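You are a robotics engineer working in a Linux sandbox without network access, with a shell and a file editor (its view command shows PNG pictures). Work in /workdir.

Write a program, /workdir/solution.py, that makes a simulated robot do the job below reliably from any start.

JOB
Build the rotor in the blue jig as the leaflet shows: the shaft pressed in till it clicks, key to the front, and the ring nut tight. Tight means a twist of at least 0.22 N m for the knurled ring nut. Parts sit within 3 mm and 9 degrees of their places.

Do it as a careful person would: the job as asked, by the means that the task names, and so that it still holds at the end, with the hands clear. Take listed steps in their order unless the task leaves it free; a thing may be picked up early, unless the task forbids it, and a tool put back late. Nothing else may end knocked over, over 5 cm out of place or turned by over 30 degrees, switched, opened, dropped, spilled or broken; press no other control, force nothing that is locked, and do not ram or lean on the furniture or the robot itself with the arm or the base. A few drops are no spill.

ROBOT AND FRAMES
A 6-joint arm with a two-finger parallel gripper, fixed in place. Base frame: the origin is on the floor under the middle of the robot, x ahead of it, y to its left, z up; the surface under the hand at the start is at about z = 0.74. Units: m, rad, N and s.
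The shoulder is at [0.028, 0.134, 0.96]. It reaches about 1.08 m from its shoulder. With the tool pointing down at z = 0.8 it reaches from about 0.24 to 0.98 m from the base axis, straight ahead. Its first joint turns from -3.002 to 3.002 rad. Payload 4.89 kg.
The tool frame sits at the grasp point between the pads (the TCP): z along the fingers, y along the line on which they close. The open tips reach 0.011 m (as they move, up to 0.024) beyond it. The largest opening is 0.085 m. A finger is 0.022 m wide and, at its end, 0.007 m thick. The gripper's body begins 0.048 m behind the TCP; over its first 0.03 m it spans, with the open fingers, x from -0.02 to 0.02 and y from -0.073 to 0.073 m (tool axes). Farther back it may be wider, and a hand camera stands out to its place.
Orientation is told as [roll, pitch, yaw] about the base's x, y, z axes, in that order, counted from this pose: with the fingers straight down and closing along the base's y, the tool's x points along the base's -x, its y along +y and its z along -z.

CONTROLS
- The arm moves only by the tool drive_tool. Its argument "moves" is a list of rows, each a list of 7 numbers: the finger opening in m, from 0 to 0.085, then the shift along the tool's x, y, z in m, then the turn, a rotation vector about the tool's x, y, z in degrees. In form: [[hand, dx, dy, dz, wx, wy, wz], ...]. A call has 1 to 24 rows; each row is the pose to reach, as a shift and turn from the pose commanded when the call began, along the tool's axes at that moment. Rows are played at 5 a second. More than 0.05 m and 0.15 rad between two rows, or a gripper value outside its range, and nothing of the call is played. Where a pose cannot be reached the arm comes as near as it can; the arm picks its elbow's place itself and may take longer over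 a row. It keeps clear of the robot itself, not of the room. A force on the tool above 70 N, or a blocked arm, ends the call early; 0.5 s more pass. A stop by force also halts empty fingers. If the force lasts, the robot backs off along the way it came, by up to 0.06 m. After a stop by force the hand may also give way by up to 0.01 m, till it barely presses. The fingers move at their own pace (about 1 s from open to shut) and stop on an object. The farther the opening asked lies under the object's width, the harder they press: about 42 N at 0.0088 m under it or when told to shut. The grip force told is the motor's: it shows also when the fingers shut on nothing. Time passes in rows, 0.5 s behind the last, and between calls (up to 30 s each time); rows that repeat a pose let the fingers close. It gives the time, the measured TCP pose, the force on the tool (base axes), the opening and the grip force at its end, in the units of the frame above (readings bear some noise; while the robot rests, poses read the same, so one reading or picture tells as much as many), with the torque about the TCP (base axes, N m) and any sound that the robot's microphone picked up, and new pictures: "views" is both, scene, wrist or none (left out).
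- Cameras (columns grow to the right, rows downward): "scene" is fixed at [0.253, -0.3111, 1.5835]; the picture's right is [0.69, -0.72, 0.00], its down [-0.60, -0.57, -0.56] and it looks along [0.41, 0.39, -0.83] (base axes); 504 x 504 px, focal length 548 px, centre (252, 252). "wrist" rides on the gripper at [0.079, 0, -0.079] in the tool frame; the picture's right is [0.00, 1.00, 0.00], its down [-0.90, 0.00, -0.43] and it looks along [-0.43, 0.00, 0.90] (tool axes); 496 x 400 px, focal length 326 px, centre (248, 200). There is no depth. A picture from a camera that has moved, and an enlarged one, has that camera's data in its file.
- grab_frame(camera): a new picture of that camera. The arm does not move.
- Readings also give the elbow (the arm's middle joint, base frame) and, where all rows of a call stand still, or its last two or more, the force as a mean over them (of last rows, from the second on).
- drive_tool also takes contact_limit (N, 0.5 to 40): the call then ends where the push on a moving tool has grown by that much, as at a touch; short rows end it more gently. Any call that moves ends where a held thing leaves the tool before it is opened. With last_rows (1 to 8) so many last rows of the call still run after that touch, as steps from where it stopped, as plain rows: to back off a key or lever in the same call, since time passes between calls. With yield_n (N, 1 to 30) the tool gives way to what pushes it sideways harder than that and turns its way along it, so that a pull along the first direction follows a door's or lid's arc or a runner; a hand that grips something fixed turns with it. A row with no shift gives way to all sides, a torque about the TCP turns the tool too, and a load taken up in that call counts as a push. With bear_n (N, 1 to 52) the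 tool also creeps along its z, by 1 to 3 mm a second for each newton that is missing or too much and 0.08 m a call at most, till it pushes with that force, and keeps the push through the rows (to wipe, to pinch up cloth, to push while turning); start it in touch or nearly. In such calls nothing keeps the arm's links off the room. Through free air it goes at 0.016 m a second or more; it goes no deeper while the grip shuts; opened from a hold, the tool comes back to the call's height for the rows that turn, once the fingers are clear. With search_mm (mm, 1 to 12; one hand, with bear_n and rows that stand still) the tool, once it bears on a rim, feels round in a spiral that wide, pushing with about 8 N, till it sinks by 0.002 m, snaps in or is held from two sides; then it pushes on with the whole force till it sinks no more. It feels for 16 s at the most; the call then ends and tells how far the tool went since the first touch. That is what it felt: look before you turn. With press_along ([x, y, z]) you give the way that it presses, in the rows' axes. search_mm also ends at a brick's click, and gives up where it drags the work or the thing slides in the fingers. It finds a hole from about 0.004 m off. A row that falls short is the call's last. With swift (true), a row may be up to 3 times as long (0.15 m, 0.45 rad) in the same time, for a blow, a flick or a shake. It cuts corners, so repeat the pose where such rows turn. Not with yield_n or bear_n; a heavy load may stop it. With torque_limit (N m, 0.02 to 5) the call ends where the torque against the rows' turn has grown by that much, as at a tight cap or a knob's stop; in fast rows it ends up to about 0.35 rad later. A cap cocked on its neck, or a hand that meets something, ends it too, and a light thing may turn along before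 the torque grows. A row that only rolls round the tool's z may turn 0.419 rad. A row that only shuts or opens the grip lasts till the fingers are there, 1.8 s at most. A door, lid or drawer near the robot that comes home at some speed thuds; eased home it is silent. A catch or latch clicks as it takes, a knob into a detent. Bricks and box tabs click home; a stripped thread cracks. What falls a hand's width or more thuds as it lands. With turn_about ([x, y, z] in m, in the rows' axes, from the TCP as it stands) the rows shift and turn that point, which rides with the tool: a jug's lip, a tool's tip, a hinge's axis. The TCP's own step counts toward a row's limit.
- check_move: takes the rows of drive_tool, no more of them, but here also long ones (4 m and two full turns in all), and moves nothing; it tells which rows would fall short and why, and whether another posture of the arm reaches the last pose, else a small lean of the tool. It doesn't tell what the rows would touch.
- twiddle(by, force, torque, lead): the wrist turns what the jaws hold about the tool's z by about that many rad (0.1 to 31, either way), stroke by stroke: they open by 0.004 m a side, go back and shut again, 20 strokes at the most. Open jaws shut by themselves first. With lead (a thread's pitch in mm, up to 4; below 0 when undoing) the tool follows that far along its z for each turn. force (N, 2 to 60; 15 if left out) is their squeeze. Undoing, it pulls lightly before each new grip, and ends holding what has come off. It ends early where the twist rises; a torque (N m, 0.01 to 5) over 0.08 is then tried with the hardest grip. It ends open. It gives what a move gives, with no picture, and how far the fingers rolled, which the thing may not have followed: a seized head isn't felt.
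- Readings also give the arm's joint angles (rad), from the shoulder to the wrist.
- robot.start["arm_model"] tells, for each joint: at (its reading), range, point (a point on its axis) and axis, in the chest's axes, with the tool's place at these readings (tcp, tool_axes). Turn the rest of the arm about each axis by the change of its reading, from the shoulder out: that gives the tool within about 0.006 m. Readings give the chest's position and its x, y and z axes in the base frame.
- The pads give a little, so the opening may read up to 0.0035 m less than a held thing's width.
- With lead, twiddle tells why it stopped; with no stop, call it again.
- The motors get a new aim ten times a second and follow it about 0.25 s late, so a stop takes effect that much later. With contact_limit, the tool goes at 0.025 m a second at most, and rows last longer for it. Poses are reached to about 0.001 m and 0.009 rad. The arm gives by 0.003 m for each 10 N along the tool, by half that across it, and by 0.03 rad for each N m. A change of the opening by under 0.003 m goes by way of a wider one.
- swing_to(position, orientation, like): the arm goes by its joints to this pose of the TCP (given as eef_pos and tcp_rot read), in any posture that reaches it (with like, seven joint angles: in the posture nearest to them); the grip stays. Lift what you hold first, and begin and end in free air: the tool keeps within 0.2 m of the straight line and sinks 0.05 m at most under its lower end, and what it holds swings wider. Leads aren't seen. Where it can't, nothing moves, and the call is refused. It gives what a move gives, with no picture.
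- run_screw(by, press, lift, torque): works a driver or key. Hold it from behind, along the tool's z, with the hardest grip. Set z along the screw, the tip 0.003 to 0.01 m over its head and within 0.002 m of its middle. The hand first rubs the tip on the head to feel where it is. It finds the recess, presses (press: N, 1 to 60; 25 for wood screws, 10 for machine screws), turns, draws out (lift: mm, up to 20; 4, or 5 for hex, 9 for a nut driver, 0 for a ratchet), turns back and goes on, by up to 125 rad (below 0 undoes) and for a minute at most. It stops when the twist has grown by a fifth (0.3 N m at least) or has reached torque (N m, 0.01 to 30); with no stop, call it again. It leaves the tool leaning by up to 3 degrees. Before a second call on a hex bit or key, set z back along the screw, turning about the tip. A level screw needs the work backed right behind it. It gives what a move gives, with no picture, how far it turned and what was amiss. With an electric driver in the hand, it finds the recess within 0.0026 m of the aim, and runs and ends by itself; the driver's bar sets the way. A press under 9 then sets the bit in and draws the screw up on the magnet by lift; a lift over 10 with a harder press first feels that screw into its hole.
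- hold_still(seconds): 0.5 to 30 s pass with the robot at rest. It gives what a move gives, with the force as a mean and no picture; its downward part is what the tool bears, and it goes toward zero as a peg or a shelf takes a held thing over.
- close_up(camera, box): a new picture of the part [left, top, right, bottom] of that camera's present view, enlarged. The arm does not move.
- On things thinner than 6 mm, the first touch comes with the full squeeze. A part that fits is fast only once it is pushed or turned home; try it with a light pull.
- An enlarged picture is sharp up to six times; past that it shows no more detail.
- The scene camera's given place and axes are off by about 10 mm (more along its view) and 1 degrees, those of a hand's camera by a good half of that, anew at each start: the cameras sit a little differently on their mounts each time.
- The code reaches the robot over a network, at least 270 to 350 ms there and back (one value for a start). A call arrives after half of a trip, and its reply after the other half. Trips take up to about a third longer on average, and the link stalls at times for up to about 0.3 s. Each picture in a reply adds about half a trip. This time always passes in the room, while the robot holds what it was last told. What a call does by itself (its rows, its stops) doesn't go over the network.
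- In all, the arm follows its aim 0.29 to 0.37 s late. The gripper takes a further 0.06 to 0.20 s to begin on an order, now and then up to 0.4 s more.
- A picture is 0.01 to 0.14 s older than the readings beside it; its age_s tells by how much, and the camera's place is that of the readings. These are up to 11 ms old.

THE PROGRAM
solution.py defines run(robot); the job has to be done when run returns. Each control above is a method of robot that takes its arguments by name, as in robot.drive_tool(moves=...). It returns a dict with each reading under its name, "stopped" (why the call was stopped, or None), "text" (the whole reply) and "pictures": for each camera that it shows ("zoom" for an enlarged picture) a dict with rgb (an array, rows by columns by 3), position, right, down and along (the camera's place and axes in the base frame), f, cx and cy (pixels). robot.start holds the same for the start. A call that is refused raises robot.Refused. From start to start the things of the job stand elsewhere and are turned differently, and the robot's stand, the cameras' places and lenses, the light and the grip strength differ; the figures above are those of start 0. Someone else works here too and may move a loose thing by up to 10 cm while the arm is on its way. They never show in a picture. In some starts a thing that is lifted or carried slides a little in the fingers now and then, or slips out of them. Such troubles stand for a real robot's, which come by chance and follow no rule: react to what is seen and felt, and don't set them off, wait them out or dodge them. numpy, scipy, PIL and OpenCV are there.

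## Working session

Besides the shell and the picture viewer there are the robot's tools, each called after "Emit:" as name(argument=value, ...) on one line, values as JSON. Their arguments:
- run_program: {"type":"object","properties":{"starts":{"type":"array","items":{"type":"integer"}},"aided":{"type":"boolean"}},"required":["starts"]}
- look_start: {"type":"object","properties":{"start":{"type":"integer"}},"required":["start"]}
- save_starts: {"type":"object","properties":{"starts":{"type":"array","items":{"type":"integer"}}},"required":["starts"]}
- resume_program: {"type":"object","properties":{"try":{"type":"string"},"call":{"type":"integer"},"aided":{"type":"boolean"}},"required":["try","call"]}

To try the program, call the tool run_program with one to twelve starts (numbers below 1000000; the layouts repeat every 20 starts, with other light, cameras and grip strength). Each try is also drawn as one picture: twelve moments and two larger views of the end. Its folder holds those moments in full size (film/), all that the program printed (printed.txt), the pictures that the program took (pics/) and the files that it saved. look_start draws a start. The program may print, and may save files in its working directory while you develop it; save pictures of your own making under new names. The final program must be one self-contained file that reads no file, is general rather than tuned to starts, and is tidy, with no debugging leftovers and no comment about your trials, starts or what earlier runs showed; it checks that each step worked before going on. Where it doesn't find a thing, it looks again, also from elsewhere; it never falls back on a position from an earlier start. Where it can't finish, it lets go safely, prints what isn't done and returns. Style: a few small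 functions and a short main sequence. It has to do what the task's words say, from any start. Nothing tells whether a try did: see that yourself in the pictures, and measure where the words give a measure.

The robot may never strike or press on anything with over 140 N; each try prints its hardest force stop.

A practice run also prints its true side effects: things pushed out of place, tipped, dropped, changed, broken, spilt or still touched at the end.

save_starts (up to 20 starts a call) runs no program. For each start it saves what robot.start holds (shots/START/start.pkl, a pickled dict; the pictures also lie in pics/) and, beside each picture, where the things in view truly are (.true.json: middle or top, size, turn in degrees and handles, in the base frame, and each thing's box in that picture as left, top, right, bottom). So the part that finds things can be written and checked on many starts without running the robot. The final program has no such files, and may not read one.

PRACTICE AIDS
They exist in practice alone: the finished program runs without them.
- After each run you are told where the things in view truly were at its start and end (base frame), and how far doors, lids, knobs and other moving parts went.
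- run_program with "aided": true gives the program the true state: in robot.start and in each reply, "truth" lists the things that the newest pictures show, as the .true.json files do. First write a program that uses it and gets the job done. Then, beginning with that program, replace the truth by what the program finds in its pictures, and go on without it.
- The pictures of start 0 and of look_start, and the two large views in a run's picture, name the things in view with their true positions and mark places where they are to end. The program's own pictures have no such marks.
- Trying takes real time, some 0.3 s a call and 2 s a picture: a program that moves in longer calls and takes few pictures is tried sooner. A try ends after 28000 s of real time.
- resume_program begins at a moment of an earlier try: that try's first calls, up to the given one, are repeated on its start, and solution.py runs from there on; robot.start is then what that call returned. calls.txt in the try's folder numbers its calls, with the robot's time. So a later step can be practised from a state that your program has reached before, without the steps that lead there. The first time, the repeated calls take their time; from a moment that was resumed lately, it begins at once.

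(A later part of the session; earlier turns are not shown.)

```bash
cd /workdir; cat src/c_arm.py src/d_cell.py src/e_hold.py
```

```text
# ---------------------------------------------------------------- the arm

def tip_depth(opening):
    """How far the finger tips reach beyond the TCP at an opening."""
    return 0.057 * np.sqrt(1 - (opening / 0.114 - 0.103) ** 2) - 0.0328


def raised(pose, height):
    return at(z=max(height - pose[2, 3], 0)) @ pose


class Arm:
    """Drives the hand to absolute poses and takes pictures with the calibrated hand camera."""

    def __init__(self, robot):
        self.robot = robot
        self.opening = OPEN
        self.mount = np.zeros(6)
        self.bias = np.zeros(3)
        self.heard = ""
        self.taken_at, self.taken_width = None, OPEN
        self.read(robot.start)
        self.camera = inv(self.pose) @ View(robot.start["pictures"]["wrist"]).given

    def read(self, reply):
        self.reply = reply
        self.pose = at(*(reply["eef_pos"] + self.bias), *reply["tcp_rot"])
        self.width = reply["grip_width"]
        self.stopped = reply["stopped"] or ""
        self.heard += str(reply.get("heard", ""))
        log_reply(self)  # dbg

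    def path(self, goals, step):
        """Poses in small steps through the goals; the yaw goes the way that unwinds the wrist."""
        joints, start, poses = self.reply["joint angles"], coords(self.pose), []
        start[5] = joints[0] - joints[-1] + wrap(start[5] - joints[0] + joints[-1])
        for goal in map(coords, goals):
            n = int(max(norm((goal - start)[:3]), norm((goal - start)[3:]) / 2.7) / step) + 1
            poses += [at(*c) for c in np.linspace(start, goal, n + 1)[not poses:]]
            start = goal
        return poses

    def move(self, *goals, opening=None, step=0.045, rest=0, **guard):
        """Go straight from goal to goal; False if the move was stopped or fell short."""
        self.opening = self.opening if opening is None else float(np.clip(opening, 0, OPEN))
        start, poses = self.pose, self.path(goals, step) + [goals[-1]] * rest
        for leg in np.array_split(poses, (len(poses) + 23) // 24):
            rows = [TOOL_AXES @ np.c_[m[:3, 3], Rotation.from_matrix(m[:3, :3]).as_rotvec(degrees=True)]
                    for m in inv(start) @ leg]
            self.read(self.robot.drive_tool(moves=[[self.opening, *row.T.ravel().tolist()] for row in rows], **guard))
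            start = leg[-1]
            dropped = "left the tool" in self.stopped
            if self.taken_at is not None and (dropped or abs(self.width - self.taken_width) > 0.006):
                self.let_go()
                log("SLIPPED")  # dbg
                raise Slipped
            if dropped:
                return self.move(*goals, step=step, rest=rest, **guard)
            if self.stopped or norm((self.pose - start)[:3, 3]) > 0.02:
                return False
        return True

    def shift(self, x=0.0, y=0.0, z=0.0, yaw=0.0, **options):
        return self.move(at(x, y, z) @ self.pose @ at(yaw=yaw), **options)

    def grip(self, opening):
        self.shift(opening=opening, rest=1)

    def take(self, width):
        """Shut the fingers; if they do not stop at that width, open them again and return False."""
        self.taken_width = width
        self.grip(0)
        if abs(self.width - width) > 0.004:
            self.let_go()
            return False
        self.taken_at = self.pose
        return True

    def let_go(self):
        self.taken_at = None
        self.grip(self.taken_width + PLAY)

    def miss(self, goal, point=(0, 0, 0)):
        """The shift and turn that bring a point of the hand's frame to where goal has it."""
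        return np.r_[((goal - self.pose) @ np.r_[point, 1])[:3], wrap(coords(goal)[5] - coords(self.pose)[5])]

    def trim(self, goal, point):
        """Make up for the arm's small errors at that point."""
        for _ in range(4):
            x, y, _, yaw = self.miss(goal, point)
            if np.hypot(x, y) < 0.45 * MM and abs(yaw) < 0.7 * DEG:
                return
            self.shift(0.7 * x, 0.7 * y, yaw=yaw * (abs(yaw) > 0.5 * DEG))

    def travel(self, goal, height, opening=None):
        """Go to goal by way of a level at least at that height."""
        if self.pose[2, 3] < height - 0.02 and opening not in (None, self.opening):
            self.move(raised(self.pose, height))
        return self.move(raised(self.pose, height), raised(goal, height), goal, opening=opening)

    def look(self, point=None, radius=None):
        """A picture from the hand camera, enlarged to that radius round point if one is given."""
        if point is None:
            reply = self.robot.grab_frame(camera="wrist")
        else:
            whole = self.robot.start["pictures"]["wrist"]
            size = np.array(whole["rgb"].shape[1::-1])
            q = inv(self.pose @ self.camera @ at(*self.mount)) @ np.r_[point, 1]
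            half = size / 2 * np.clip(whole["f"] * radius / q[2] / (size[1] / 2), 1 / 6, 0.95)
            middle = np.clip(q[:2] / q[2] * whole["f"] + (whole["cx"], whole["cy"]), half, size - half)
            box = np.r_[middle - half, middle + half].round().astype(int).tolist()
            reply = self.robot.close_up(camera="wrist", box=box)
        view = View(reply["pictures"]["wrist" if point is None else "zoom"], self.mount)
        view.hand = view.given @ inv(self.camera)
        log_view(self, view, reply)  # dbg
        return view

    def look_at(self, part, pose, margin=0.003):
        depth, radius = part.frame
        return self.look((pose @ (0, 0, -depth, 1))[:3], radius + margin)

    def facing(self, point, distance, yaw=0.0, pitch=0.0, aside=(0, 0)):
        """The hand's pose from which the camera sees point at that distance, aside of the picture's middle."""
        turn = at(pitch=pitch, yaw=yaw)
        seen = turn @ self.camera @ np.r_[distance * np.r_[aside, 1], 1]
        return at(*(point - seen[:3])) @ turn


# ---------------------------------------------------------------- the table and the jig

TRAVEL = TABLE + 0.175
CARRY = TABLE + 0.205
SURVEY = TABLE + 0.44
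PALM = 0.048
# distance, yaw and pitch of the hand camera, and the jig's place in its picture
CALIBRATION_VIEWS = [(0.25, 0, 0, 0, 0), (0.25, 0, 22, 0.3, -0.25), (0.25, 0, -14, -0.3, -0.15),
                     (0.25, 80, 0, -0.3, -0.2), (0.14, 80, 0, 0, -0.05), (0.14, 0, 0, 0, -0.05),
                     (0.14, -80, 0, 0, -0.05), (0.25, -80, 0, 0.3, -0.2)]


class Cell:
    """The robot with what it knows of the table: the things on it, the jig and the stack's height."""

    def __init__(self, robot):
        self.arm = Arm(robot)
        self.take_in([View(robot.start["pictures"]["scene"])])
        jigs = self.places("jig")
        self.middle = jigs[0] if jigs else self.arm.pose[:2, 3] * (1.4, 0)
        self.jig = self.top = None
        self.stack = 0.0
        self.missed_grips = []

    def take_in(self, views):
        self.views = views
        self.things, self.walls = merge(views)
        log_things(self, views)  # dbg

    def survey(self, shift=0.0):
        """Look down on the table from three places, as steeply as the arm's reach allows."""
        arm, views = self.arm, []
        for side in np.array([1, 0, -1]) * (1 if arm.pose[1, 3] > self.middle[1] else -1):
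            point = np.r_[self.middle + (0.02 + shift, 0.28 * side - 0.03), TABLE]
            for pitch in 25, 15, 5:
                goal = arm.facing(point, SURVEY - TABLE, pitch=pitch * DEG)
                if arm.travel(goal, goal[2, 3], OPEN):
                    break
            views.append(arm.look())
        self.take_in(views)

    def places(self, kind):
        return [thing.place for thing in self.things if thing.kind == kind]

    def forget(self, place):
        self.things = [thing for thing in self.things if norm(thing.place - place) > 0.02]

    def obstacles(self):
        """Points (x, y, top) of everything that stands on the table."""
        rotor = put(self.jig, np.vstack([circle(29, self.stack / MM, 24), circle(5, SHAFT_RISE / MM, 6)]))
        return np.vstack([points_of(self.things), self.walls, rotor[:, :3]])


def calibrate(cell):
    """Find the jig, and from several views of it the true mounting of the hand camera."""
    arm = cell.arm
    for shift in 0, -0.1, 0.1:
        cell.survey(shift)
        if cell.places("jig"):
            break
    else:
        raise Unfinished("the blue jig was not found")
    jig = at(*cell.places("jig")[0], TABLE + JIG_HEIGHT)
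    turns = np.arange(0, 360, 3) * DEG
    views, traces, hands = [], [], []
    for distance, yaw, pitch, *aside in CALIBRATION_VIEWS:
        arm.move(arm.facing(jig[:3, 3] - (0, 0, 0.015), distance, yaw * DEG, pitch * DEG, aside), rest=3)
        view = arm.look_at(JIG, jig)
        guesses = [jig @ at(z=z * MM, yaw=a) for a in turns for z in (0, -5, 5, -10, 10)]
        pose, share = locate([view], JIG, guesses, 0.028, FREE)
        log_fit(view, JIG, pose, share, "jig view")  # dbg
        if share > 0.6:
            views.append(view)
            traces.append(trace(view, put(pose, JIG_EDGES), 2))
            hands.append(arm.pose)
            jig, turns = at(*pose[:2, 3], jig[2, 3], yaw=coords(pose)[5]), [0]
    if len(views) < len(CALIBRATION_VIEWS) - 2:
        raise Unfinished("the jig could not be measured")

    def scene(x):
        return [(view.mounted(x[:6]), put(jig @ at(*x[6:]), JIG_EDGES)) for view in views]

    spread = np.array([10 * MM] * 3 + [DEG] * 3 + [20 * MM, 20 * MM, 0.1 * MM, FIXED, FIXED, 5 * DEG])
    x = np.zeros(12)
    for tolerance in 200, 20, 4, 3:
        x = solve(scene, x, spread, traces, tolerance)
    arm.mount, cell.jig = x[:6], jig @ at(*x[6:])
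    log(f"mount {x[:6]*1000} jig {fmt(cell.jig)} rms {misfit(scene, x, traces).std():.2f}")  # dbg
    align_readings(arm, views, hands)
    cell.middle = cell.jig[:2, 3]
    cell.take_in([view.mounted(arm.mount) for view in cell.views])


def align_readings(arm, views, hands):
    """Fix the camera's given place on the hand, and the offset between its frame and the TCP readings."""
    lhs = np.vstack([np.c_[hand[:3, :3], np.eye(3)] for hand in hands] + [np.diag([0, 0, 0, 0.3, 0.3, 100])[3:]])
    rhs = np.concatenate([view.given[:3, 3] - hand[:3, 3] for view, hand in zip(views, hands)] + [np.zeros(3)])
    arm.camera[:3, 3], arm.bias = np.linalg.lstsq(lhs, rhs, rcond=None)[0].reshape(2, 3)
    turns = [hand[:3, :3].T @ view.given[:3, :3] for view, hand in zip(views, hands)]
    arm.camera[:3, :3] = Rotation.from_matrix(turns).mean().as_matrix()
    log(f"camera {fmt(arm.camera)} bias {arm.bias*1000} res {1000*(lhs@np.r_[arm.camera[:3,3],arm.bias]-rhs).std():.2f}")  # dbg
    arm.read(arm.reply)


# ---------------------------------------------------------------- taking hold and setting down

def clearance(hand, opening, obstacles):
    """The level gap between the hand at this pose and whatever stands as high round it."""
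    tip, half = -tip_depth(opening), opening / 2
    outline = [(x, s * y, z) for s in (-1, 1) for x in (-0.011, 0, 0.011) for y, z in (
        (half, tip), (half + 0.008, tip), (half + 0.015, tip + 0.02), (half + 0.03, tip + 0.04), (0.075, PALM))]
    outline += [(x, y, 0.055) for x in (-0.06, -0.11) for y in (-0.03, 0, 0.03)]
    outline = np.array(outline) @ hand[:3, :3].T + hand[:3, 3]
    points = obstacles[norm(obstacles[:, :2] - hand[:2, 3], axis=1) < 0.15]
    distances = norm(outline[:, None, :2] - points[:, :2], axis=2)
    return min(distances[outline[:, 2:] < points[:, 2] + 0.004].min(initial=0.015), 10 * (outline[:, 2].min() - TABLE))


def from_above(part, pose):
    """The hand's pose for a plain grip across the part's width."""
    return pose @ at(z=tip_depth(part.width - 0.002) - part.grip)


def lower(arm, hand, opening=None):
    """Come down to this pose of the hand, at last in the plane of the pads, or till something is touched."""
    near = at(*0.025 * ((0, 0, 1) - hand[2, 1] * hand[:3, 1])) @ hand
    arm.travel(raised(near, CARRY), CARRY, opening)
    if arm.move(near, step=0.008, contact_limit=6):
        arm.move(hand, step=0.002, contact_limit=4)


def set_down(arm, hand):
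    lower(arm, at(z=-0.004) @ hand)
    arm.let_go()


def move_over(arm, width, start, end):
    """Take a thing of that width at one pose of the hand and set it down at another; False if it was missed."""
    lower(arm, start, width + PLAY)
    if not arm.take(width):
        return False
    set_down(arm, end @ inv(start) @ arm.pose)
    return True


# ---------------------------------------------------------------- setting a fallen part upright

def free_spot(cell):
    """The most open place in front of the jig; its x points sideways, away from the robot's middle."""
    spots = cell.middle + [(x, y) for x in (-0.15, -0.17) for y in np.arange(-0.3, 0.31, 0.02)]
    room = np.minimum(gaps(spots * (1, 0.55), cell.obstacles() * (1, 0.55, 1)), 0.08)
    spot = spots[np.argmax(room - 0.02 * abs(spots - cell.middle)[:, 1])]
    return at(*spot, TABLE, yaw=np.copysign(90 * DEG, spot[1]))


def transfers(shape, pose, spot):
    """The ways to take the part and lay it level along the spot's x: width, and the hand's first and last pose."""
    oblong = shape.length != shape.width
    slides = (0, -0.016, 0.016, -0.047, 0.047) if shape in LYING_SHAFTS else (0, -0.007, 0.007)
    for angle, slide in product(range(0, 360, 90 if oblong else 10), slides):
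        across = shape._replace(width=shape.length) if angle % 180 else shape
        yaw = oblong * wrap(coords(spot)[5] + angle * DEG, shape.period)
        grip = at(yaw=angle * DEG) @ at(slide)
        start = from_above(across, pose @ grip)
        end = from_above(across, at(*spot[:2, 3], TABLE + shape.height, yaw=yaw) @ at(slide))
        if across.width < 0.07 and grip[0, 3] < 0.02 and max(abs(coords(start)[5]), abs(yaw)) < 120 * DEG:
            yield across.width, start, end


def relocate(cell, shape, pose, spot):
    """Move the part to the spot, by the roomiest grip that has not missed before; where it lies then."""
    obstacles = cell.obstacles()
    inside = (obstacles[:, :2] - pose[:2, 3]) @ pose[:2, :2] / (np.array([shape.length, shape.width]) / 2 + 0.005)
    obstacles = obstacles[norm(inside, ord=3, axis=1) > 1]

    def merit(transfer):
        width, start, _ = transfer
        misses = sum(abs(start[:3, 0] @ grip[:3, 0]) > 0.8 and norm((start - grip)[:3, 3]) < 0.005
                     for grip in cell.missed_grips)
        return (clearance(start, width + PLAY, obstacles) - 0.02 * misses - 0.001 * coords(start)[5] ** 2
                - 0.1 * abs(width - shape.width) - 0.033 * abs((inv(start) @ pose)[0, 3]) ** 0.5)

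    width, start, end = max(transfers(shape, pose, spot), key=merit)
    log("relocate", round(merit((width, start, end)), 4), width, fmt(start), fmt(end))  # dbg
    if move_over(cell.arm, width, start, end):
        return spot[:2, 3]
    log("MISSED")  # dbg
    cell.missed_grips.append(start)
    return pose[:2, 3]


def turn_up(cell, shape, pose, spot):
    """Give the part a quarter turn that brings its x end to the top, with a corner of the slanted pads."""
    corner = at(max(0.013, 0.45 * shape.length) - shape.length / 2, 0, max(MM, shape.height / 2 - 0.015) - shape.height)
    grip = corner @ at(pitch=shape.tipped - 30 * DEG) @ at(-0.011, 0, tip_depth(shape.width - 0.002))
    upright = spot @ at(z=shape.length / 2, pitch=-shape.tipped) @ at(z=shape.height / 2)
    log("turn up", fmt(pose @ grip), fmt(upright @ grip))  # dbg
    move_over(cell.arm, shape.width, pose @ grip, upright @ grip)
```

```bash
cd /workdir; cat src/f_find.py src/g_job.py
```

```text
# ---------------------------------------------------------------- finding the parts

def turned(part, pose, step=4 * DEG):
    """The pose at every turn that makes a difference to the part."""
    return [pose @ at(yaw=a) for a in np.arange(0, part.period + DEG, step)]


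def turned_toward(part, pose, other):
    """The pose, turned as near to the other's yaw as makes no difference to the part."""
    surplus = coords(pose)[5] - coords(other)[5]
    return pose @ at(yaw=wrap(surplus, part.period) - surplus)


def has_colour(cell, view, shape, pose):
    """Whether the top face has the part's colour; only a magnet's plain outline needs this proof."""
    grid = np.mgrid[-0.2:0.2:7j, -0.2:0.2:7j].T * (shape.length, shape.width)
    face = view.sample(view.project(grid @ pose[:3, :2].T + pose[:3, 3]))
    red, green, _ = np.median(face, axis=(0, 1)) / np.median(cell.views[0].rgb, axis=(0, 1))
    dark_grey = red > 1.18 * green and face[..., 1].max() < 1.3 * np.median(view.rgb[..., 1])
    return shape.name != MAGNET.name or dark_grey


def fit_near(views, shape, foot, level):
    """The shape's best pose near foot, and its merit: lying level there, or else raised and tilted."""
    rises, tilts = ([0], [0]) if level else (np.arange(0, 0.03, 0.004), np.arange(-32, 33, 8) * DEG)
    guesses = [guess for z in rises for guess in turned(shape, at(*foot) @ at(z=z + shape.height), 8 * DEG)]
    pose, _ = match(views, shape, guesses, 0.015, MM)
    lifts, rolls = [0] if level else [0, -0.003, 0.003], [0] if shape in LYING_SHAFTS else tilts
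    guesses = [pose @ at(z=z, roll=roll, pitch=pitch) for z, roll, pitch in product(lifts, rolls, tilts)]
    pose, _ = match(views, shape, guesses, 0.004, 0.7 * MM)
    pose, share = locate(views, shape._replace(slop=0.6 * MM), turned(shape, pose), 0.0015, LYING if level else FREE)
    backed = [trace(view.toned(shape.tone), put(pose, shape.edges(view.eye_in(pose))), view.pixels(0.5 * MM, pose))[2]
              for view in views]
    merit = (share + np.concatenate(backed).mean()) / 2
    aloft = lean(pose) > 2 * DEG or pose[2, 3] - foot[2] - shape.height > 0.003
    return pose, merit if level else (merit - 0.08) * aloft


def inspect(cell, part, place):
    """Look at a place from two sides: the way the part lies there and its pose, or None.

    A pack has all the edges of an end ring, so it is fitted as well when a ring is sought.
    """
    shapes, views, fits = POSTURES[part.name] + [PACK] * (part is RING), [], []
    foot = np.r_[place, cell.jig[2, 3] + cell.stack if norm(place - cell.middle) < 0.03 else TABLE]
    for yaw in -50 * DEG, 50 * DEG:
        cell.arm.travel(at(*place, TRAVEL, yaw=yaw), TRAVEL, OPEN)
        views.append(cell.arm.look(foot + (0, 0, 0.01), max(shape.length for shape in shapes) / 2 + 0.02))
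    for level in True, False:
        fits += [(shape, *fit_near(views, shape, foot, level)) for shape in shapes]
        shape, pose, merit = max(fits, key=lambda fit: fit[2])
        log_inspect(views, part, foot, level, fits)  # dbg
        if merit > 0.9:
            break
    genuine = shape.name == part.name and all(has_colour(cell, view, shape, pose) for view in views)
    return (shape, pose) if merit > (0.68 if part is SHAFT else 0.78) and genuine else None


def find_loose(cell, part, place):
    """The part's pose once it stands upright and free on the table; it is set so if it lies otherwise."""
    spot = None
    for _ in range(ATTEMPTS):
        found = inspect(cell, part, place)
        if found is None:
            return None
        shape, pose = found
        if shape is SHAFT and lean(pose) < 2 * DEG:
            return find_shaft(cell, part, pose[:2, 3], pose[2, 3])
        cell.forget(place)
        level = lean(pose) < DEG and abs(pose[2, 3] - TABLE - shape.height) < MM
        if level and shape is part and gaps(pose[:2, 3], cell.obstacles()) > part.width / 2 + 0.012:
            return pose
        spot = free_spot(cell) if spot is None else spot
        along = turned_toward(shape, pose, spot)
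        if level and shape is not part and norm((along - spot)[:2, 3]) < 0.03 and along[:3, 0] @ spot[:3, 0] > 0.94:
            turn_up(cell, shape, along, spot)
            place = spot[:2, 3]
        else:
            place = relocate(cell, shape, pose, spot)
    return None


def key_shows(view, pose):
    """Whether the shaft's black key lies where the pose has it."""
    face = put(pose, line((9.25, 0, -70), (9.25, 0, -40), 9))[None, :, :3]
    return np.median(view.sample(view.project(face))) < 0.65 * np.median(view.rgb)


def find_shaft(cell, part, place, top=TABLE + STAND_HEIGHT + SHAFT_RISE):
    """The pose of the upright shaft, from the side on which its key shows."""
    guess = at(*place, top)
    for yaw in 0, 120 * DEG, -120 * DEG:
        cell.arm.travel(at(*place, TRAVEL, yaw=yaw), TRAVEL, OPEN)
        view = cell.arm.look_at(part, guess, 0.012)
        for span in 0.016, 0.003:
            guesses = [at(*guess[:3, 3], yaw=yaw + np.pi + a) for a in np.arange(-64, 65, 4) * DEG]
            guess, share = locate([view], part, guesses, span, LYING)
        log_fit(view, part, guess, share, "find " + part.name)  # dbg
        if share > 0.6 and key_shows(view, guess):
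            return guess
        guess[:2, 3] = place
    return None


def tray_stripes(view, tray):
    """The dark stripes across the tray's middle line: where an upright magnet would have its top in each."""
    offsets = np.arange(-80, 81) * MM
    strip = np.array([[tray @ (x, y * MM, -0.002, 1) for x in offsets] for y in range(-5, 6)])[..., :3]
    level = gaussian_filter1d(np.percentile(view.sample(view.project(strip)).mean(2), 75, axis=0), 1.5)
    stripes, count = label(level < 0.55 * np.median(level))
    log(f"tray stripes {count} min {level.min():.0f} med {np.median(level):.0f}")  # dbg
    for k in np.setdiff1d(np.arange(1, count + 1), stripes[[0, -1]]):
        ends = offsets[stripes == k][[0, -1]] + np.array([1, -1]) * MAGNET.length / 2
        if level[stripes == k].min() < 0.41 * np.median(level):
            yield tray @ at(ends[np.argmax(abs(ends - view.eye_in(tray)[0]))])


def find_magnet(cell, part, place):
    """A magnet of the tray; one that does not stand true, or was missed before, is treated as a loose one."""
    def misses(pose):
        return sum(norm((grip - pose)[:2, 3]) < 0.015 for grip in cell.missed_grips)

    points = next(t for t in cell.things if t.place is place).points[:, :2]
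    along = np.linalg.svd(points - points.mean(0), full_matrices=False)[2][0]
    tray = at(*place, TABLE + TRAY_FLOOR + part.height, yaw=np.arctan2(along[1], along[0]) % np.pi)
    cell.arm.travel(raised(tray @ at(yaw=-np.pi / 2), TRAVEL), TRAVEL, OPEN)
    view = cell.arm.look(tray[:3, 3], 0.085)
    for guess in sorted(tray_stripes(view, tray), key=misses):
        pose, share = locate([view], MAGNET_IN_TRAY, [guess], 0.003, LYING)
        log_fit(view, MAGNET_IN_TRAY, pose, share, "find " + part.name)  # dbg
        if (share < 0.65 or misses(guess)) and (loose := find_loose(cell, part, guess[:2, 3])) is not None:
            return loose
        if share >= 0.65:
            return at(*pose[:3, 3], yaw=coords(tray)[5])
    return None


def likenesses(cell, shape, points):
    """The shape's best matches in the last survey round these points: score and place."""
    for tile in np.unique(np.round(points[:, :2] / 0.05), axis=0) * 0.05:
        view = min(cell.views, key=lambda view: norm(view.eye[:2] - tile))
        guesses = turned(shape, at(*tile, TABLE + shape.height + 0.003), 6 * DEG)
        pose, score = match([view.toned(dimmed if shape.name == MAGNET.name else plain)], shape, guesses, 0.027, MM)
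        if has_colour(cell, view, shape, pose):
            yield score, pose[:2, 3]


def likely_places(cell, part):
    """Where the last survey shows an unknown thing, or something like the part on or against other things.

    At the leaflet's foot only a clear match of a telling shape counts.
    """
    fringe = cell.walls[(cell.walls[:, 2] < TABLE + 0.045) & (norm(cell.walls[:, :2] - cell.middle, axis=1) < 0.35)]
    ranked, places = [(-1, place) for place in cell.places("other")], []
    for shape in POSTURES[part.name]:
        hits = list(likenesses(cell, shape, points_of(cell.things)))
        if shape in (*LYING_SHAFTS, RING, PACK, NUT, BEARING):
            hits += [hit for hit in likenesses(cell, shape, fringe) if hit[0] > 0.65]
        ranked += enumerate(place for _, place in sorted(hits, key=lambda hit: -hit[0]))
    for _, place in sorted(ranked, key=lambda hit: hit[0]):
        if norm(place - cell.middle) > 0.03 and all(norm(place - other) > 0.02 for other in places):
            places.append(place)
    log("likely", (np.array(places[:9]) * 1000).round().tolist())  # dbg
    return places[:9]


def find(cell, part):
    """The pose of such a part, ready to be picked; the table is searched anew if none is where it was."""
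    kind, finder = {SHAFT.name: ("stand", find_shaft), MAGNET.name: ("tray", find_magnet)}.get(
        part.name, (part.name, find_loose))
    for shift in None, 0, -0.08, 0.08:
        if shift is not None:
            cell.survey(shift)
        for place in sorted(cell.places(kind), key=lambda place: norm(place - cell.middle)):
            if (pose := finder(cell, part, place)) is not None:
                return pose
        for place in [] if shift is None else likely_places(cell, part):
            if (pose := find_loose(cell, part, place)) is not None:
                return pose
    raise Unfinished(f"no {part.name} was found")


# ---------------------------------------------------------------- picking and carrying

def grip_pose(cell, part, pose, seat):
    """How to take the part so that the hand has room and the wrist can turn it onto its seat."""
    yaw, base = coords(pose)[5], from_above(part, at(*pose[:3, 3]))
    if part is SHAFT:
        return base @ at(yaw=np.clip(wrap(yaw + np.pi), -105 * DEG, 105 * DEG))
    if part is MAGNET:
        at_seat = wrap(coords(seat)[5], np.pi)
        return base @ at(yaw=at_seat + wrap(yaw - at_seat, np.pi))
    turn, obstacles = wrap(coords(seat)[5] - yaw, part.period), cell.obstacles()
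    choices = [a for a in np.arange(-115, 116, 5) * DEG if abs(wrap(a + turn)) < 116 * DEG]
    return base @ at(yaw=max(choices, key=lambda a: clearance(base @ at(yaw=a), part.width + PLAY, obstacles)
                             - 0.001 * (a ** 2 + wrap(a + turn) ** 2)))


def pick(cell, part, pose, seat):
    """Take the part; its pose in the hand, or None if it was not there to be taken."""
    arm = cell.arm
    model, proof = (MAGNET_IN_TRAY, 0.65) if part is MAGNET else (part, 0.5)
    hand = grip_pose(cell, part, pose, seat)
    log(f"grip {fmt(hand)} clearance {clearance(hand, part.width + PLAY, cell.obstacles()):.3f}")  # dbg
    arm.travel(at(z=part.grip + 0.012) @ hand, TRAVEL, part.width + PLAY)
    view = arm.look_at(part, pose)
    now, share = locate([view], model, [pose], 0.0015, LYING)
    log_fit(view, model, now, share, "near " + part.name)  # dbg
    reached = share > proof and arm.shift(*arm.miss(now @ inv(pose) @ hand), step=0.005, contact_limit=8)
    if not (reached and arm.take(part.width)):
        cell.missed_grips.append(hand)
        return None
    held = inv(arm.pose) @ now
    held[1, 3] = 0
    return held


def in_hand(arm, part, held):
    """The part's present pose in the hand, or None if it has shifted too far to be fitted."""
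    view = arm.look_at(part, arm.pose @ held)
    model, span, spread = (MAGNET_IN_HAND, 0, SAGGING) if part is MAGNET else (part, 0.004, FREE)
    pad = at(z=part.grip / 2 - tip_depth(part.width))
    slides = [at(z=-drop * MM) @ pad @ at(pitch=tilt * DEG) @ inv(pad)
              for drop in range(-2, 13, 2) for tilt in range(-16, 17, 2)]
    for guesses in [view.hand @ held], [view.hand @ slide @ held for slide in slides]:
        pose, share = locate([view], model, guesses, span, spread)
        log_fit(view, model, pose, share, f"held {part.name} {fmt(inv(view.hand) @ pose)} was {fmt(held)}")  # dbg
        if share > 0.75:
            break
    return inv(view.hand) @ pose if share > 0.6 else None


# ---------------------------------------------------------------- feeding a part onto its seat

def over(cell, part, seat):
    """The part's pose over its seat, clear of the shaft."""
    return raised(seat, cell.jig[2, 3] + (0 if part is SHAFT else SHAFT_RISE) + part.height + 0.006)


def clicked(arm, part=SHAFT):
    return part is SHAFT and bool(re.search("snap|click", arm.heard))


def feed(cell, part, seat, held, search):
    """Lower the held part as far toward its seat as the hand can go; False if it is caught on the way."""
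    arm, mouth = cell.arm, over(cell, part, seat)
    if part is MAGNET:
        mouth, seat = at(z=MAGNET.height + 0.005) @ seat, at(z=MAGNET.grip + 0.006) @ seat
    arm.move(over(cell, part, seat) @ inv(held), mouth @ inv(held))
    arm.trim(mouth @ inv(held), (held @ (0, 0, -part.height, 1))[:3])
    log("at mouth", arm.miss(mouth @ inv(held), (held @ (0, 0, -part.height, 1))[:3]) * 1000)  # dbg
    floor = max((seat @ inv(held))[2, 3], cell.jig[2, 3] + SHAFT_RISE - PALM + 0.005)
    slack = {SHAFT.name: 0.008, NUT.name: 0.016}.get(part.name, 0.003)
    arm.heard = ""
    arm.shift(z=floor - 0.002 - arm.pose[2, 3], step=0.003, contact_limit=10)
    log(f"short by {1000*(arm.pose[2,3]-floor):.1f}", arm.miss(mouth @ inv(held), (held @ (0, 0, -part.height, 1))[:3]) * 1000)  # dbg
    if search and arm.pose[2, 3] - floor > slack and not clicked(arm, part):
        arm.shift(rest=2, bear_n=12, search_mm=4)
        log(f"searched, short by {1000*(arm.pose[2,3]-floor):.1f}", arm.reply["text"])  # dbg
    return arm.pose[2, 3] - floor < slack or clicked(arm, part)


def press_home(cell):
    """Push the shaft harder by steps; True once its click was heard."""
    for _ in range(3):
        if not clicked(cell.arm):
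            cell.arm.shift(z=-0.008, step=0.002, contact_limit=14)
    return clicked(cell.arm)


def wring(arm, hand, **guard):
    """One brisk stroke on the nut with the hardest grip; True if it stops by torque or ends on a firm twist."""
    arm.move(hand, rest=1)
    arm.trim(hand, (0, 0, 0))
    arm.grip(0)
    arm.read(arm.robot.drive_tool(moves=[[0, 0, 0, 0, 0, 0, 22 * k] for k in range(1, 9)], **guard))
    resisted = "torque" in arm.stopped or arm.reply["moment"][2] > FIRM
    log("wring", guard, resisted, arm.reply["moment"][2])  # dbg
    arm.let_go()
    return resisted


def tighten(cell):
    """Run the nut down till it resists the twist asked for, then work it firm.

    A stop by torque lets the wrist spring back and ease the nut, so the last strokes run to their end.
    """
    arm = cell.arm
    hand = at(*cell.middle, cell.jig[2, 3] + cell.stack + 0.0055 + tip_depth(NUT.width), yaw=88 * DEG)
    for _ in range(ATTEMPTS):
        arm.read(arm.robot.twiddle(by=11, force=15, torque=TIGHT, lead=THREAD_PITCH))
        arm.let_go()
        if all(wring(arm, hand, torque_limit=TIGHT) for _ in range(2)):
            for _ in range(6):
                if wring(arm, hand):
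                    break
            return True
        arm.move(hand, rest=1)
    raise Unfinished("the ring nut did not come tight")


def bring(cell, part, pose, seat):
    """Pick the part up, feed it onto its seat, make it fast and let go; False if that did not come about."""
    arm = cell.arm
    held = pick(cell, part, pose, seat)
    if held is None:
        return False
    seat = turned_toward(part, seat, held)
    height = (over(cell, part, seat) @ inv(held))[2, 3]
    arm.travel(over(cell, part, seat) @ inv(held), height + 0.01)
    for attempt in range(3):
        held = in_hand(arm, part, held)
        if held is None:
            break
        make_fast = {SHAFT.name: press_home, NUT.name: tighten}.get(part.name, lambda cell: True)
        if feed(cell, part, seat, held, search=attempt > 0) and make_fast(cell):
            arm.let_go()
            return True
        arm.move(raised(arm.pose, height), step=0.005, contact_limit=20)
    set_down(arm, arm.taken_at)
    return False


# ---------------------------------------------------------------- the steps and their checks

def attempt(cell, part, pose, seat):
    """One go at fitting a part, or at laying a cocked one back on the table; it ends with the hand over the seat."""
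    done = False
    with suppress(Slipped):
        if pose is not None and lean(pose) > 5 * DEG:
            relocate(cell, part, pose, free_spot(cell))
        else:
            done = bring(cell, part, find(cell, part) if pose is None else pose, seat)
    cell.arm.travel(at(*seat[:2, 3], TRAVEL), TRAVEL)
    return done


def onto_axis(view, pose, seat):
    """A pose close to the seat's axis, moved onto it along the line of sight, where a fit is least sure."""
    ray, offset = pose[:3, 3] - view.eye, (seat - pose)[:2, 3]
    return at(*ray * (offset @ ray[:2]) / (ray[:2] @ ray[:2])) @ pose if norm(offset) < 0.002 else pose


def caught(view, model, seat, room):
    """The best fit of a part that hangs up to room above its seat, turned or tilted; and its share."""
    tilts = np.arange(-18, 19, 6) * DEG
    poses = turned(model, seat) + [seat @ at(roll=roll, pitch=pitch) for roll, pitch in product(tilts, tilts)]
    pose, _ = match([view], model, [at(z=z) @ pose for z in np.arange(0, max(room, MM), 0.003) for pose in poses], 0.003)
    pose, _ = locate([view], model, turned(model, pose), MM, FREE)
    return locate([view], model, turned(model, pose), MM, FREE)


def on_jig(cell, part, seat):
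    """The part's pose on its seat or caught above it, or None if it is not on the jig."""
    model = part if part is SHAFT else only(part, beside_shaft)
    view = cell.arm.look_at(part, at(z=0.01) @ seat, 0.012)
    pose, share = locate([view], model, [seat], MM, LEVEL)
    log_fit(view, model, pose, share, f"seated {part.name} " + fmt(inv(seat) @ pose))  # dbg
    if share < 0.6:
        room = 0.02 if part is SHAFT else over(cell, part, seat)[2, 3] - seat[2, 3] - 0.02
        pose, share = caught(view, model, seat, room)
        log_fit(view, model, pose, share, f"seated {part.name} " + fmt(inv(seat) @ pose))  # dbg
    return onto_axis(view, pose, seat) if share >= 0.6 and pose[2, 3] > seat[2, 3] - 0.003 else None


def fit(cell, part, height):
    """Fit a part with its top at that height over the jig; its pose there."""
    seat, pose = cell.jig @ at(z=height), None
    for _ in range(ATTEMPTS):
        done = attempt(cell, part, pose, seat)
        pose = on_jig(cell, part, seat)
        if pose is None:
            cell.survey()
        elif pose[2, 3] - seat[2, 3] < 0.003 and lean(pose) < 5 * DEG and (done or part is not SHAFT):
            return pose
        elif done and part in (SHAFT, NUT):
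            break
    raise Unfinished(f"the {part.name} does not sit in its place")


def fit_shaft(cell):
    fit(cell, SHAFT, SHAFT_RISE)
    cell.stack = COLLAR


def stack(cell, part):
    cell.top = fit(cell, part, cell.stack + part.height)
    cell.stack += part.height


def in_slot(cell, slot):
    """Whether the slot's rim lies open to view, and whether a magnet's end shows in it between two dark gaps."""
    view = cell.arm.look_at(SLOT_RIM, slot)
    rim, share = locate([view], SLOT_RIM, [slot], MM, LYING)
    across = np.array([[rim @ (x * MM, y * MM, -MM, 1) for x in np.linspace(-2.6, 2.6, 27)] for y in range(-6, 7, 2)])
    level = view.sample(view.project(across[..., :3])).mean(2) + 3
    ridge = level[:, 11:16].mean(1) / np.maximum(level[:, :7].min(1), level[:, -7:].min(1))
    log_fit(view, SLOT_RIM, rim, share, f"slot ridge {np.sort(ridge)[1]:.1f} rim " + fmt(inv(slot) @ rim))  # dbg
    return share > 0.8, np.sort(ridge)[1] > 2


def push_flush(cell, slot):
    """Push a magnet that stands proud down into its slot with the shut finger tips."""
    arm = cell.arm
    hand = at(*slot[:2, 3], slot[2, 3] + tip_depth(0), yaw=wrap(coords(slot)[5], np.pi))
    arm.travel(at(z=MAGNET.height) @ hand, TRAVEL, 0)
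    arm.move(hand, step=0.003, contact_limit=10)


def fit_magnet(cell, slot):
    slot = at(*cell.middle, cell.jig[2, 3] + cell.stack, yaw=coords(cell.top)[5]) @ slot
    for _ in range(ATTEMPTS):
        done = attempt(cell, MAGNET, None, at(z=-MM) @ slot)
        flush, filled = in_slot(cell, slot)
        if not flush:
            with suppress(Slipped):
                if done or find_loose(cell, MAGNET, slot[:2, 3]) is None:
                    push_flush(cell, slot)
            cell.arm.travel(at(*slot[:2, 3], TRAVEL), TRAVEL, MAGNET.width + PLAY)
            flush, filled = in_slot(cell, slot)
        if flush and (done or filled):
            return
        if done:
            break
        cell.survey()
    raise Unfinished("a magnet does not sit in its slot")


def withdraw(arm):
    """Set down whatever is still held and take the open hand well clear."""
    with suppress(Slipped, arm.robot.Refused):
        if arm.taken_at is not None:
            set_down(arm, arm.taken_at)
    arm.taken_at = None
    arm.grip(arm.width + PLAY)
    arm.travel(raised(arm.pose, TRAVEL + 0.1), TRAVEL + 0.1, OPEN)


def run(robot):
    cell = Cell(robot)
    steps = [("find the jig", calibrate), ("shaft", fit_shaft), ("lower end ring", stack, RING),
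             ("lower pack", stack, PACK), ("upper pack", stack, PACK),
             *[(f"magnet {k + 1}", fit_magnet, slot) for k, slot in enumerate(SLOTS)],
             ("upper end ring", stack, RING), ("ring nut", stack, NUT), ("ball bearing", stack, BEARING)]
    try:
        while steps:
            _, step, *arguments = steps[0]
            step(cell, *arguments)
            steps.pop(0)
        print("The rotor is built.")
    except (Unfinished, Slipped, robot.Refused) as problem:
        print(f"Stopped: {problem}. Not done: {', '.join(step[0] for step in steps)}.")
    withdraw(cell.arm)
```

View /workdir/start0/pics/000_scene.png

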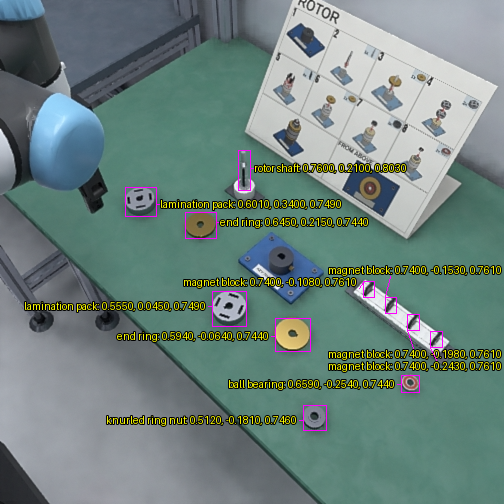

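```bash
cd /workdir; cat sumlog.sh; cat harness/inject3.py; cat src/z_dbg.py; ls runs | tail -30; ls runs/028_start0
```

```text
#!/bin/bash
# short digest of runs' logs
for d in "$@"; do echo "== $d"; grep -E "^(MISSED|short|searched|wring|SLIPPED|relocate|turn up|likely|things)|fit.* (inspect|slot|seated)|heard" $d/log.txt | sed -E "s/np.float64//g" | awk '
/^short/{printf "s%s ", $3; next}
/^searched/{printf "SEARCH%s ", $4; next}
/slot ridge/{printf "[ridge %s sh %s] ", $4, $NF; next}
/^wring/{printf "w%s/%s ", substr($(NF-1),1,1), $NF; next}
/heard/{n=split($0,a,"heard"); gsub(/[:}\047]/,"",a[2]); printf "<%s> ", a[2]; next}
/^things/{printf "SURVEY "; next}
/^likely/{printf "LIKELY "; next}
/^relocate/{printf "RELOC "; next}
/^MISSED/{printf "MISSED "; next}
/^turn up/{printf "TURNUP "; next}
/^SLIPPED/{printf "%s ", $0; next}
/ seated /{printf "(seat %s) ", $NF; next}
/ inspect /{match($0,/posture [0-9]/); printf "\n  %s %s %s p%s %s ", $1, $3, ($0~/level=True/?"L":"T"), substr($0,RSTART+8,1), $NF; next}
'; echo; done


import random
class Dropper:
    """Practice only: opens the fingers in mid-carry."""
    def __init__(self, robot):
        self.robot, self.armed, self.rng = robot, False, random.Random(int(abs(float(np.sum(robot.start["pictures"]["wrist"]["rgb"], dtype=np.int64)))))
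    def __getattr__(self, name):
        return getattr(self.robot, name)
    def drive_tool(self, moves, **kw):
        if self.armed and len(moves) > 5 and moves[0][0] == 0 and "contact_limit" not in kw and moves[1][3] < -0.01:
            self.armed = False
            k = self.rng.randint(*ROWS(len(moves)))
            rows = [list(r) for r in moves[:k + 4]]
            for r in rows[k:]:
                r[0] = self.width + 0.012
            reply = dict(self.robot.drive_tool(moves=rows))
            reply["stopped"] = "the held thing left the tool (INJECTED at row %d of %d)" % (k, len(moves))
            return reply
        reply = self.robot.drive_tool(moves=moves, **kw)
        self.width = reply["grip_width"]
        return reply

ROWS = lambda n: (1, n - 1)
QUOTA = {p.name: 1 for p in (SHAFT, RING, PACK, MAGNET, NUT, BEARING)}
_pick, _run = pick, run
def pick(cell, part, pose, seat):
    held = _pick(cell, part, pose, seat)
    if held is not None and QUOTA.get(part.name, 0) > 0:
        QUOTA[part.name] -= 1
        cell.arm.robot.armed = True
    return held
def run(robot):
    _run(Dropper(robot))


np.set_printoptions(precision=2, suppress=True, linewidth=200)
DBG = {"n": 0, "blobs": False, "truth": [], "file": open("log.txt", "w")}
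def log(*text): print(*text, file=DBG["file"], flush=True)
def fmt(p): return str(np.round(coords(p) / np.r_[[MM] * 3, [DEG] * 3], 1).tolist())
def log_reply(arm):
    r = arm.reply
    known = ("t", "eef_pos", "tcp_rot", "force", "moment", "grip_width", "grasp_force", "joint angles", "elbow", "chest position", "chest axes", "text", "pictures", "truth", "arm_model", "stopped", "joints allow a turn about the tool's z of", "mean force")
    extra = {k: v for k, v in r.items() if k not in known and not k.startswith("stopped")}
    log(f"   t={r['t']} {fmt(arm.pose)} F{r['force']} M{r['moment']} w={1000*r['grip_width']:.1f} g={r['grasp_force']}", (r["stopped"] or "")[:90], extra or "")
def log_view(arm, view, reply):
    DBG["truth"] = reply.get("truth") or []
    if isinstance(DBG["truth"], dict): DBG["truth"] = DBG["truth"].get("things", [])
    view.truth = DBG["truth"]
def log_blob(kind, place, size, fill, tint, light):
    if DBG["blobs"]: log("blob", kind, (place * 1000).round(), (size * 1000).round(), round(fill, 2), np.median(tint, axis=0), np.percentile(light, [10, 50, 90]))
import pickle
def keep(path, view, **more):
    v = copy(view); v.rgb = cv2.imencode(".png", view.rgb.clip(0, 255).astype(np.uint8))[1]
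    pickle.dump(dict(view=vars(v), **more), open(path + ".pkl", "wb"))
def log_things(cell, views):
    DBG["s"] = DBG.get("s", 0) + 1
    for k, v in enumerate(views): keep(f"survey{DBG['s']:02d}_{k}", v, truth=getattr(v, "truth", None))
    log("things", DBG["s"], [(t.kind, (t.place * 1000).round().astype(int).tolist()) for t in cell.things])
def log_fit(view, part, pose, share, name, save=True):
    DBG["n"] += save
    true = ""
    try:
        near = [t for t in DBG["truth"] if "centre" in t and any(w in name and w in t["name"] for w in ("shaft", "end ring", "pack", "magnet", "nut", "bearing"))]
        if near:
            t = min(near, key=lambda t: norm(np.array(t["centre"]) - pose[:3, 3]))
            true = f" TRUE {(np.array(t['centre']) * 1000).round(1).tolist()} top {t['foot_top_z'][1] * 1000:.0f} yaw {t['yaw']} tilt {t['tilt']}"
    except Exception as e:
        true = repr(e)
    text = f"fit{DBG['n']:03d} {name}: {fmt(pose)} share {share:.2f}{true}"
    log(text)
    if save: keep(f"fit{DBG['n']:03d}", view, pose=pose, share=share, name=name, line=text, edges=put(pose, part.edges(view.eye_in(pose))))
def log_inspect(views, part, foot, level, fits):
    shape, pose, share = max(fits, key=lambda fit: fit[2])
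    k = [f[0] is shape for f in fits].index(True)
    log_fit(views[0], shape, pose, share, f"inspect {part.name} level={level} posture {k} of {[round(float(f[2]), 2) for f in fits]}")
    if level: keep(f"side{DBG['n']:03d}", views[1], pose=pose, part=part.name, foot=foot, edges=put(pose, shape.edges(views[1].eye_in(pose))))
026_start4
026_start5
026_start6
026_start7
026_start8
026_start9
027_start10
027_start11
027_start12
027_start13
027_start14
027_start15
027_start16
027_start17
027_start18
027_start19
027_start8
027_start9
028_start0
028_start1
028_start14
028_start17
028_start18
028_start19
028_start2
028_start3
028_start4
028_start5
028_start8
028_start9
calls.txt
film
film.png
fit001.pkl
fit002.pkl
fit003.pkl
fit004.pkl
fit005.pkl
fit006.pkl
fit007.pkl
fit008.pkl
fit009.pkl
fit010.pkl
fit011.pkl
fit012.pkl
fit013.pkl
fit014.pkl
fit015.pkl
fit016.pkl
fit017.pkl
fit018.pkl
fit019.pkl
fit020.pkl
fit021.pkl
fit022.pkl
fit023.pkl
fit024.pkl
fit025.pkl
fit026.pkl
fit027.pkl
fit028.pkl
fit029.pkl
fit030.pkl
fit031.pkl
fit032.pkl
fit033.pkl
fit034.pkl
fit035.pkl
fit036.pkl
fit037.pkl
fit038.pkl
fit039.pkl
fit040.pkl
fit041.pkl
fit042.pkl
fit043.pkl
fit044.pkl
fit045.pkl
fit046.pkl
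fit047.pkl
fit048.pkl
fit049.pkl
fit050.pkl
fit051.pkl
fit052.pkl
fit053.pkl
fit054.pkl
fit055.pkl
fit056.pkl
fit057.pkl
fit058.pkl
fit059.pkl
fit060.pkl
fit061.pkl
fit062.pkl
fit063.pkl
fit064.pkl
fit065.pkl
fit066.pkl
fit067.pkl
fit068.pkl
fit069.pkl
fit070.pkl
fit071.pkl
fit072.pkl
fit073.pkl
fit074.pkl
fit075.pkl
fit076.pkl
fit077.pkl
fit078.pkl
log.txt
pics
printed.txt
side019.pkl
side021.pkl
side023.pkl
side025.pkl
side027.pkl
side029.pkl
side031.pkl
side033.pkl
side035.pkl
side040.pkl
side042.pkl
side044.pkl
side046.pkl
side048.pkl
side050.pkl
side052.pkl
side054.pkl
side056.pkl
side061.pkl
side063.pkl
side065.pkl
side067.pkl
side069.pkl
side071.pkl
side073.pkl
side075.pkl
side077.pkl
solution.py
survey01_0.pkl
survey02_0.pkl
survey02_1.pkl
survey02_2.pkl
survey03_0.pkl
survey03_1.pkl
survey03_2.pkl
survey04_0.pkl
survey04_1.pkl
survey04_2.pkl
survey05_0.pkl
survey05_1.pkl
survey05_2.pkl
survey06_0.pkl
survey06_1.pkl
survey06_2.pkl
survey07_0.pkl
survey07_1.pkl
survey07_2.pkl
```

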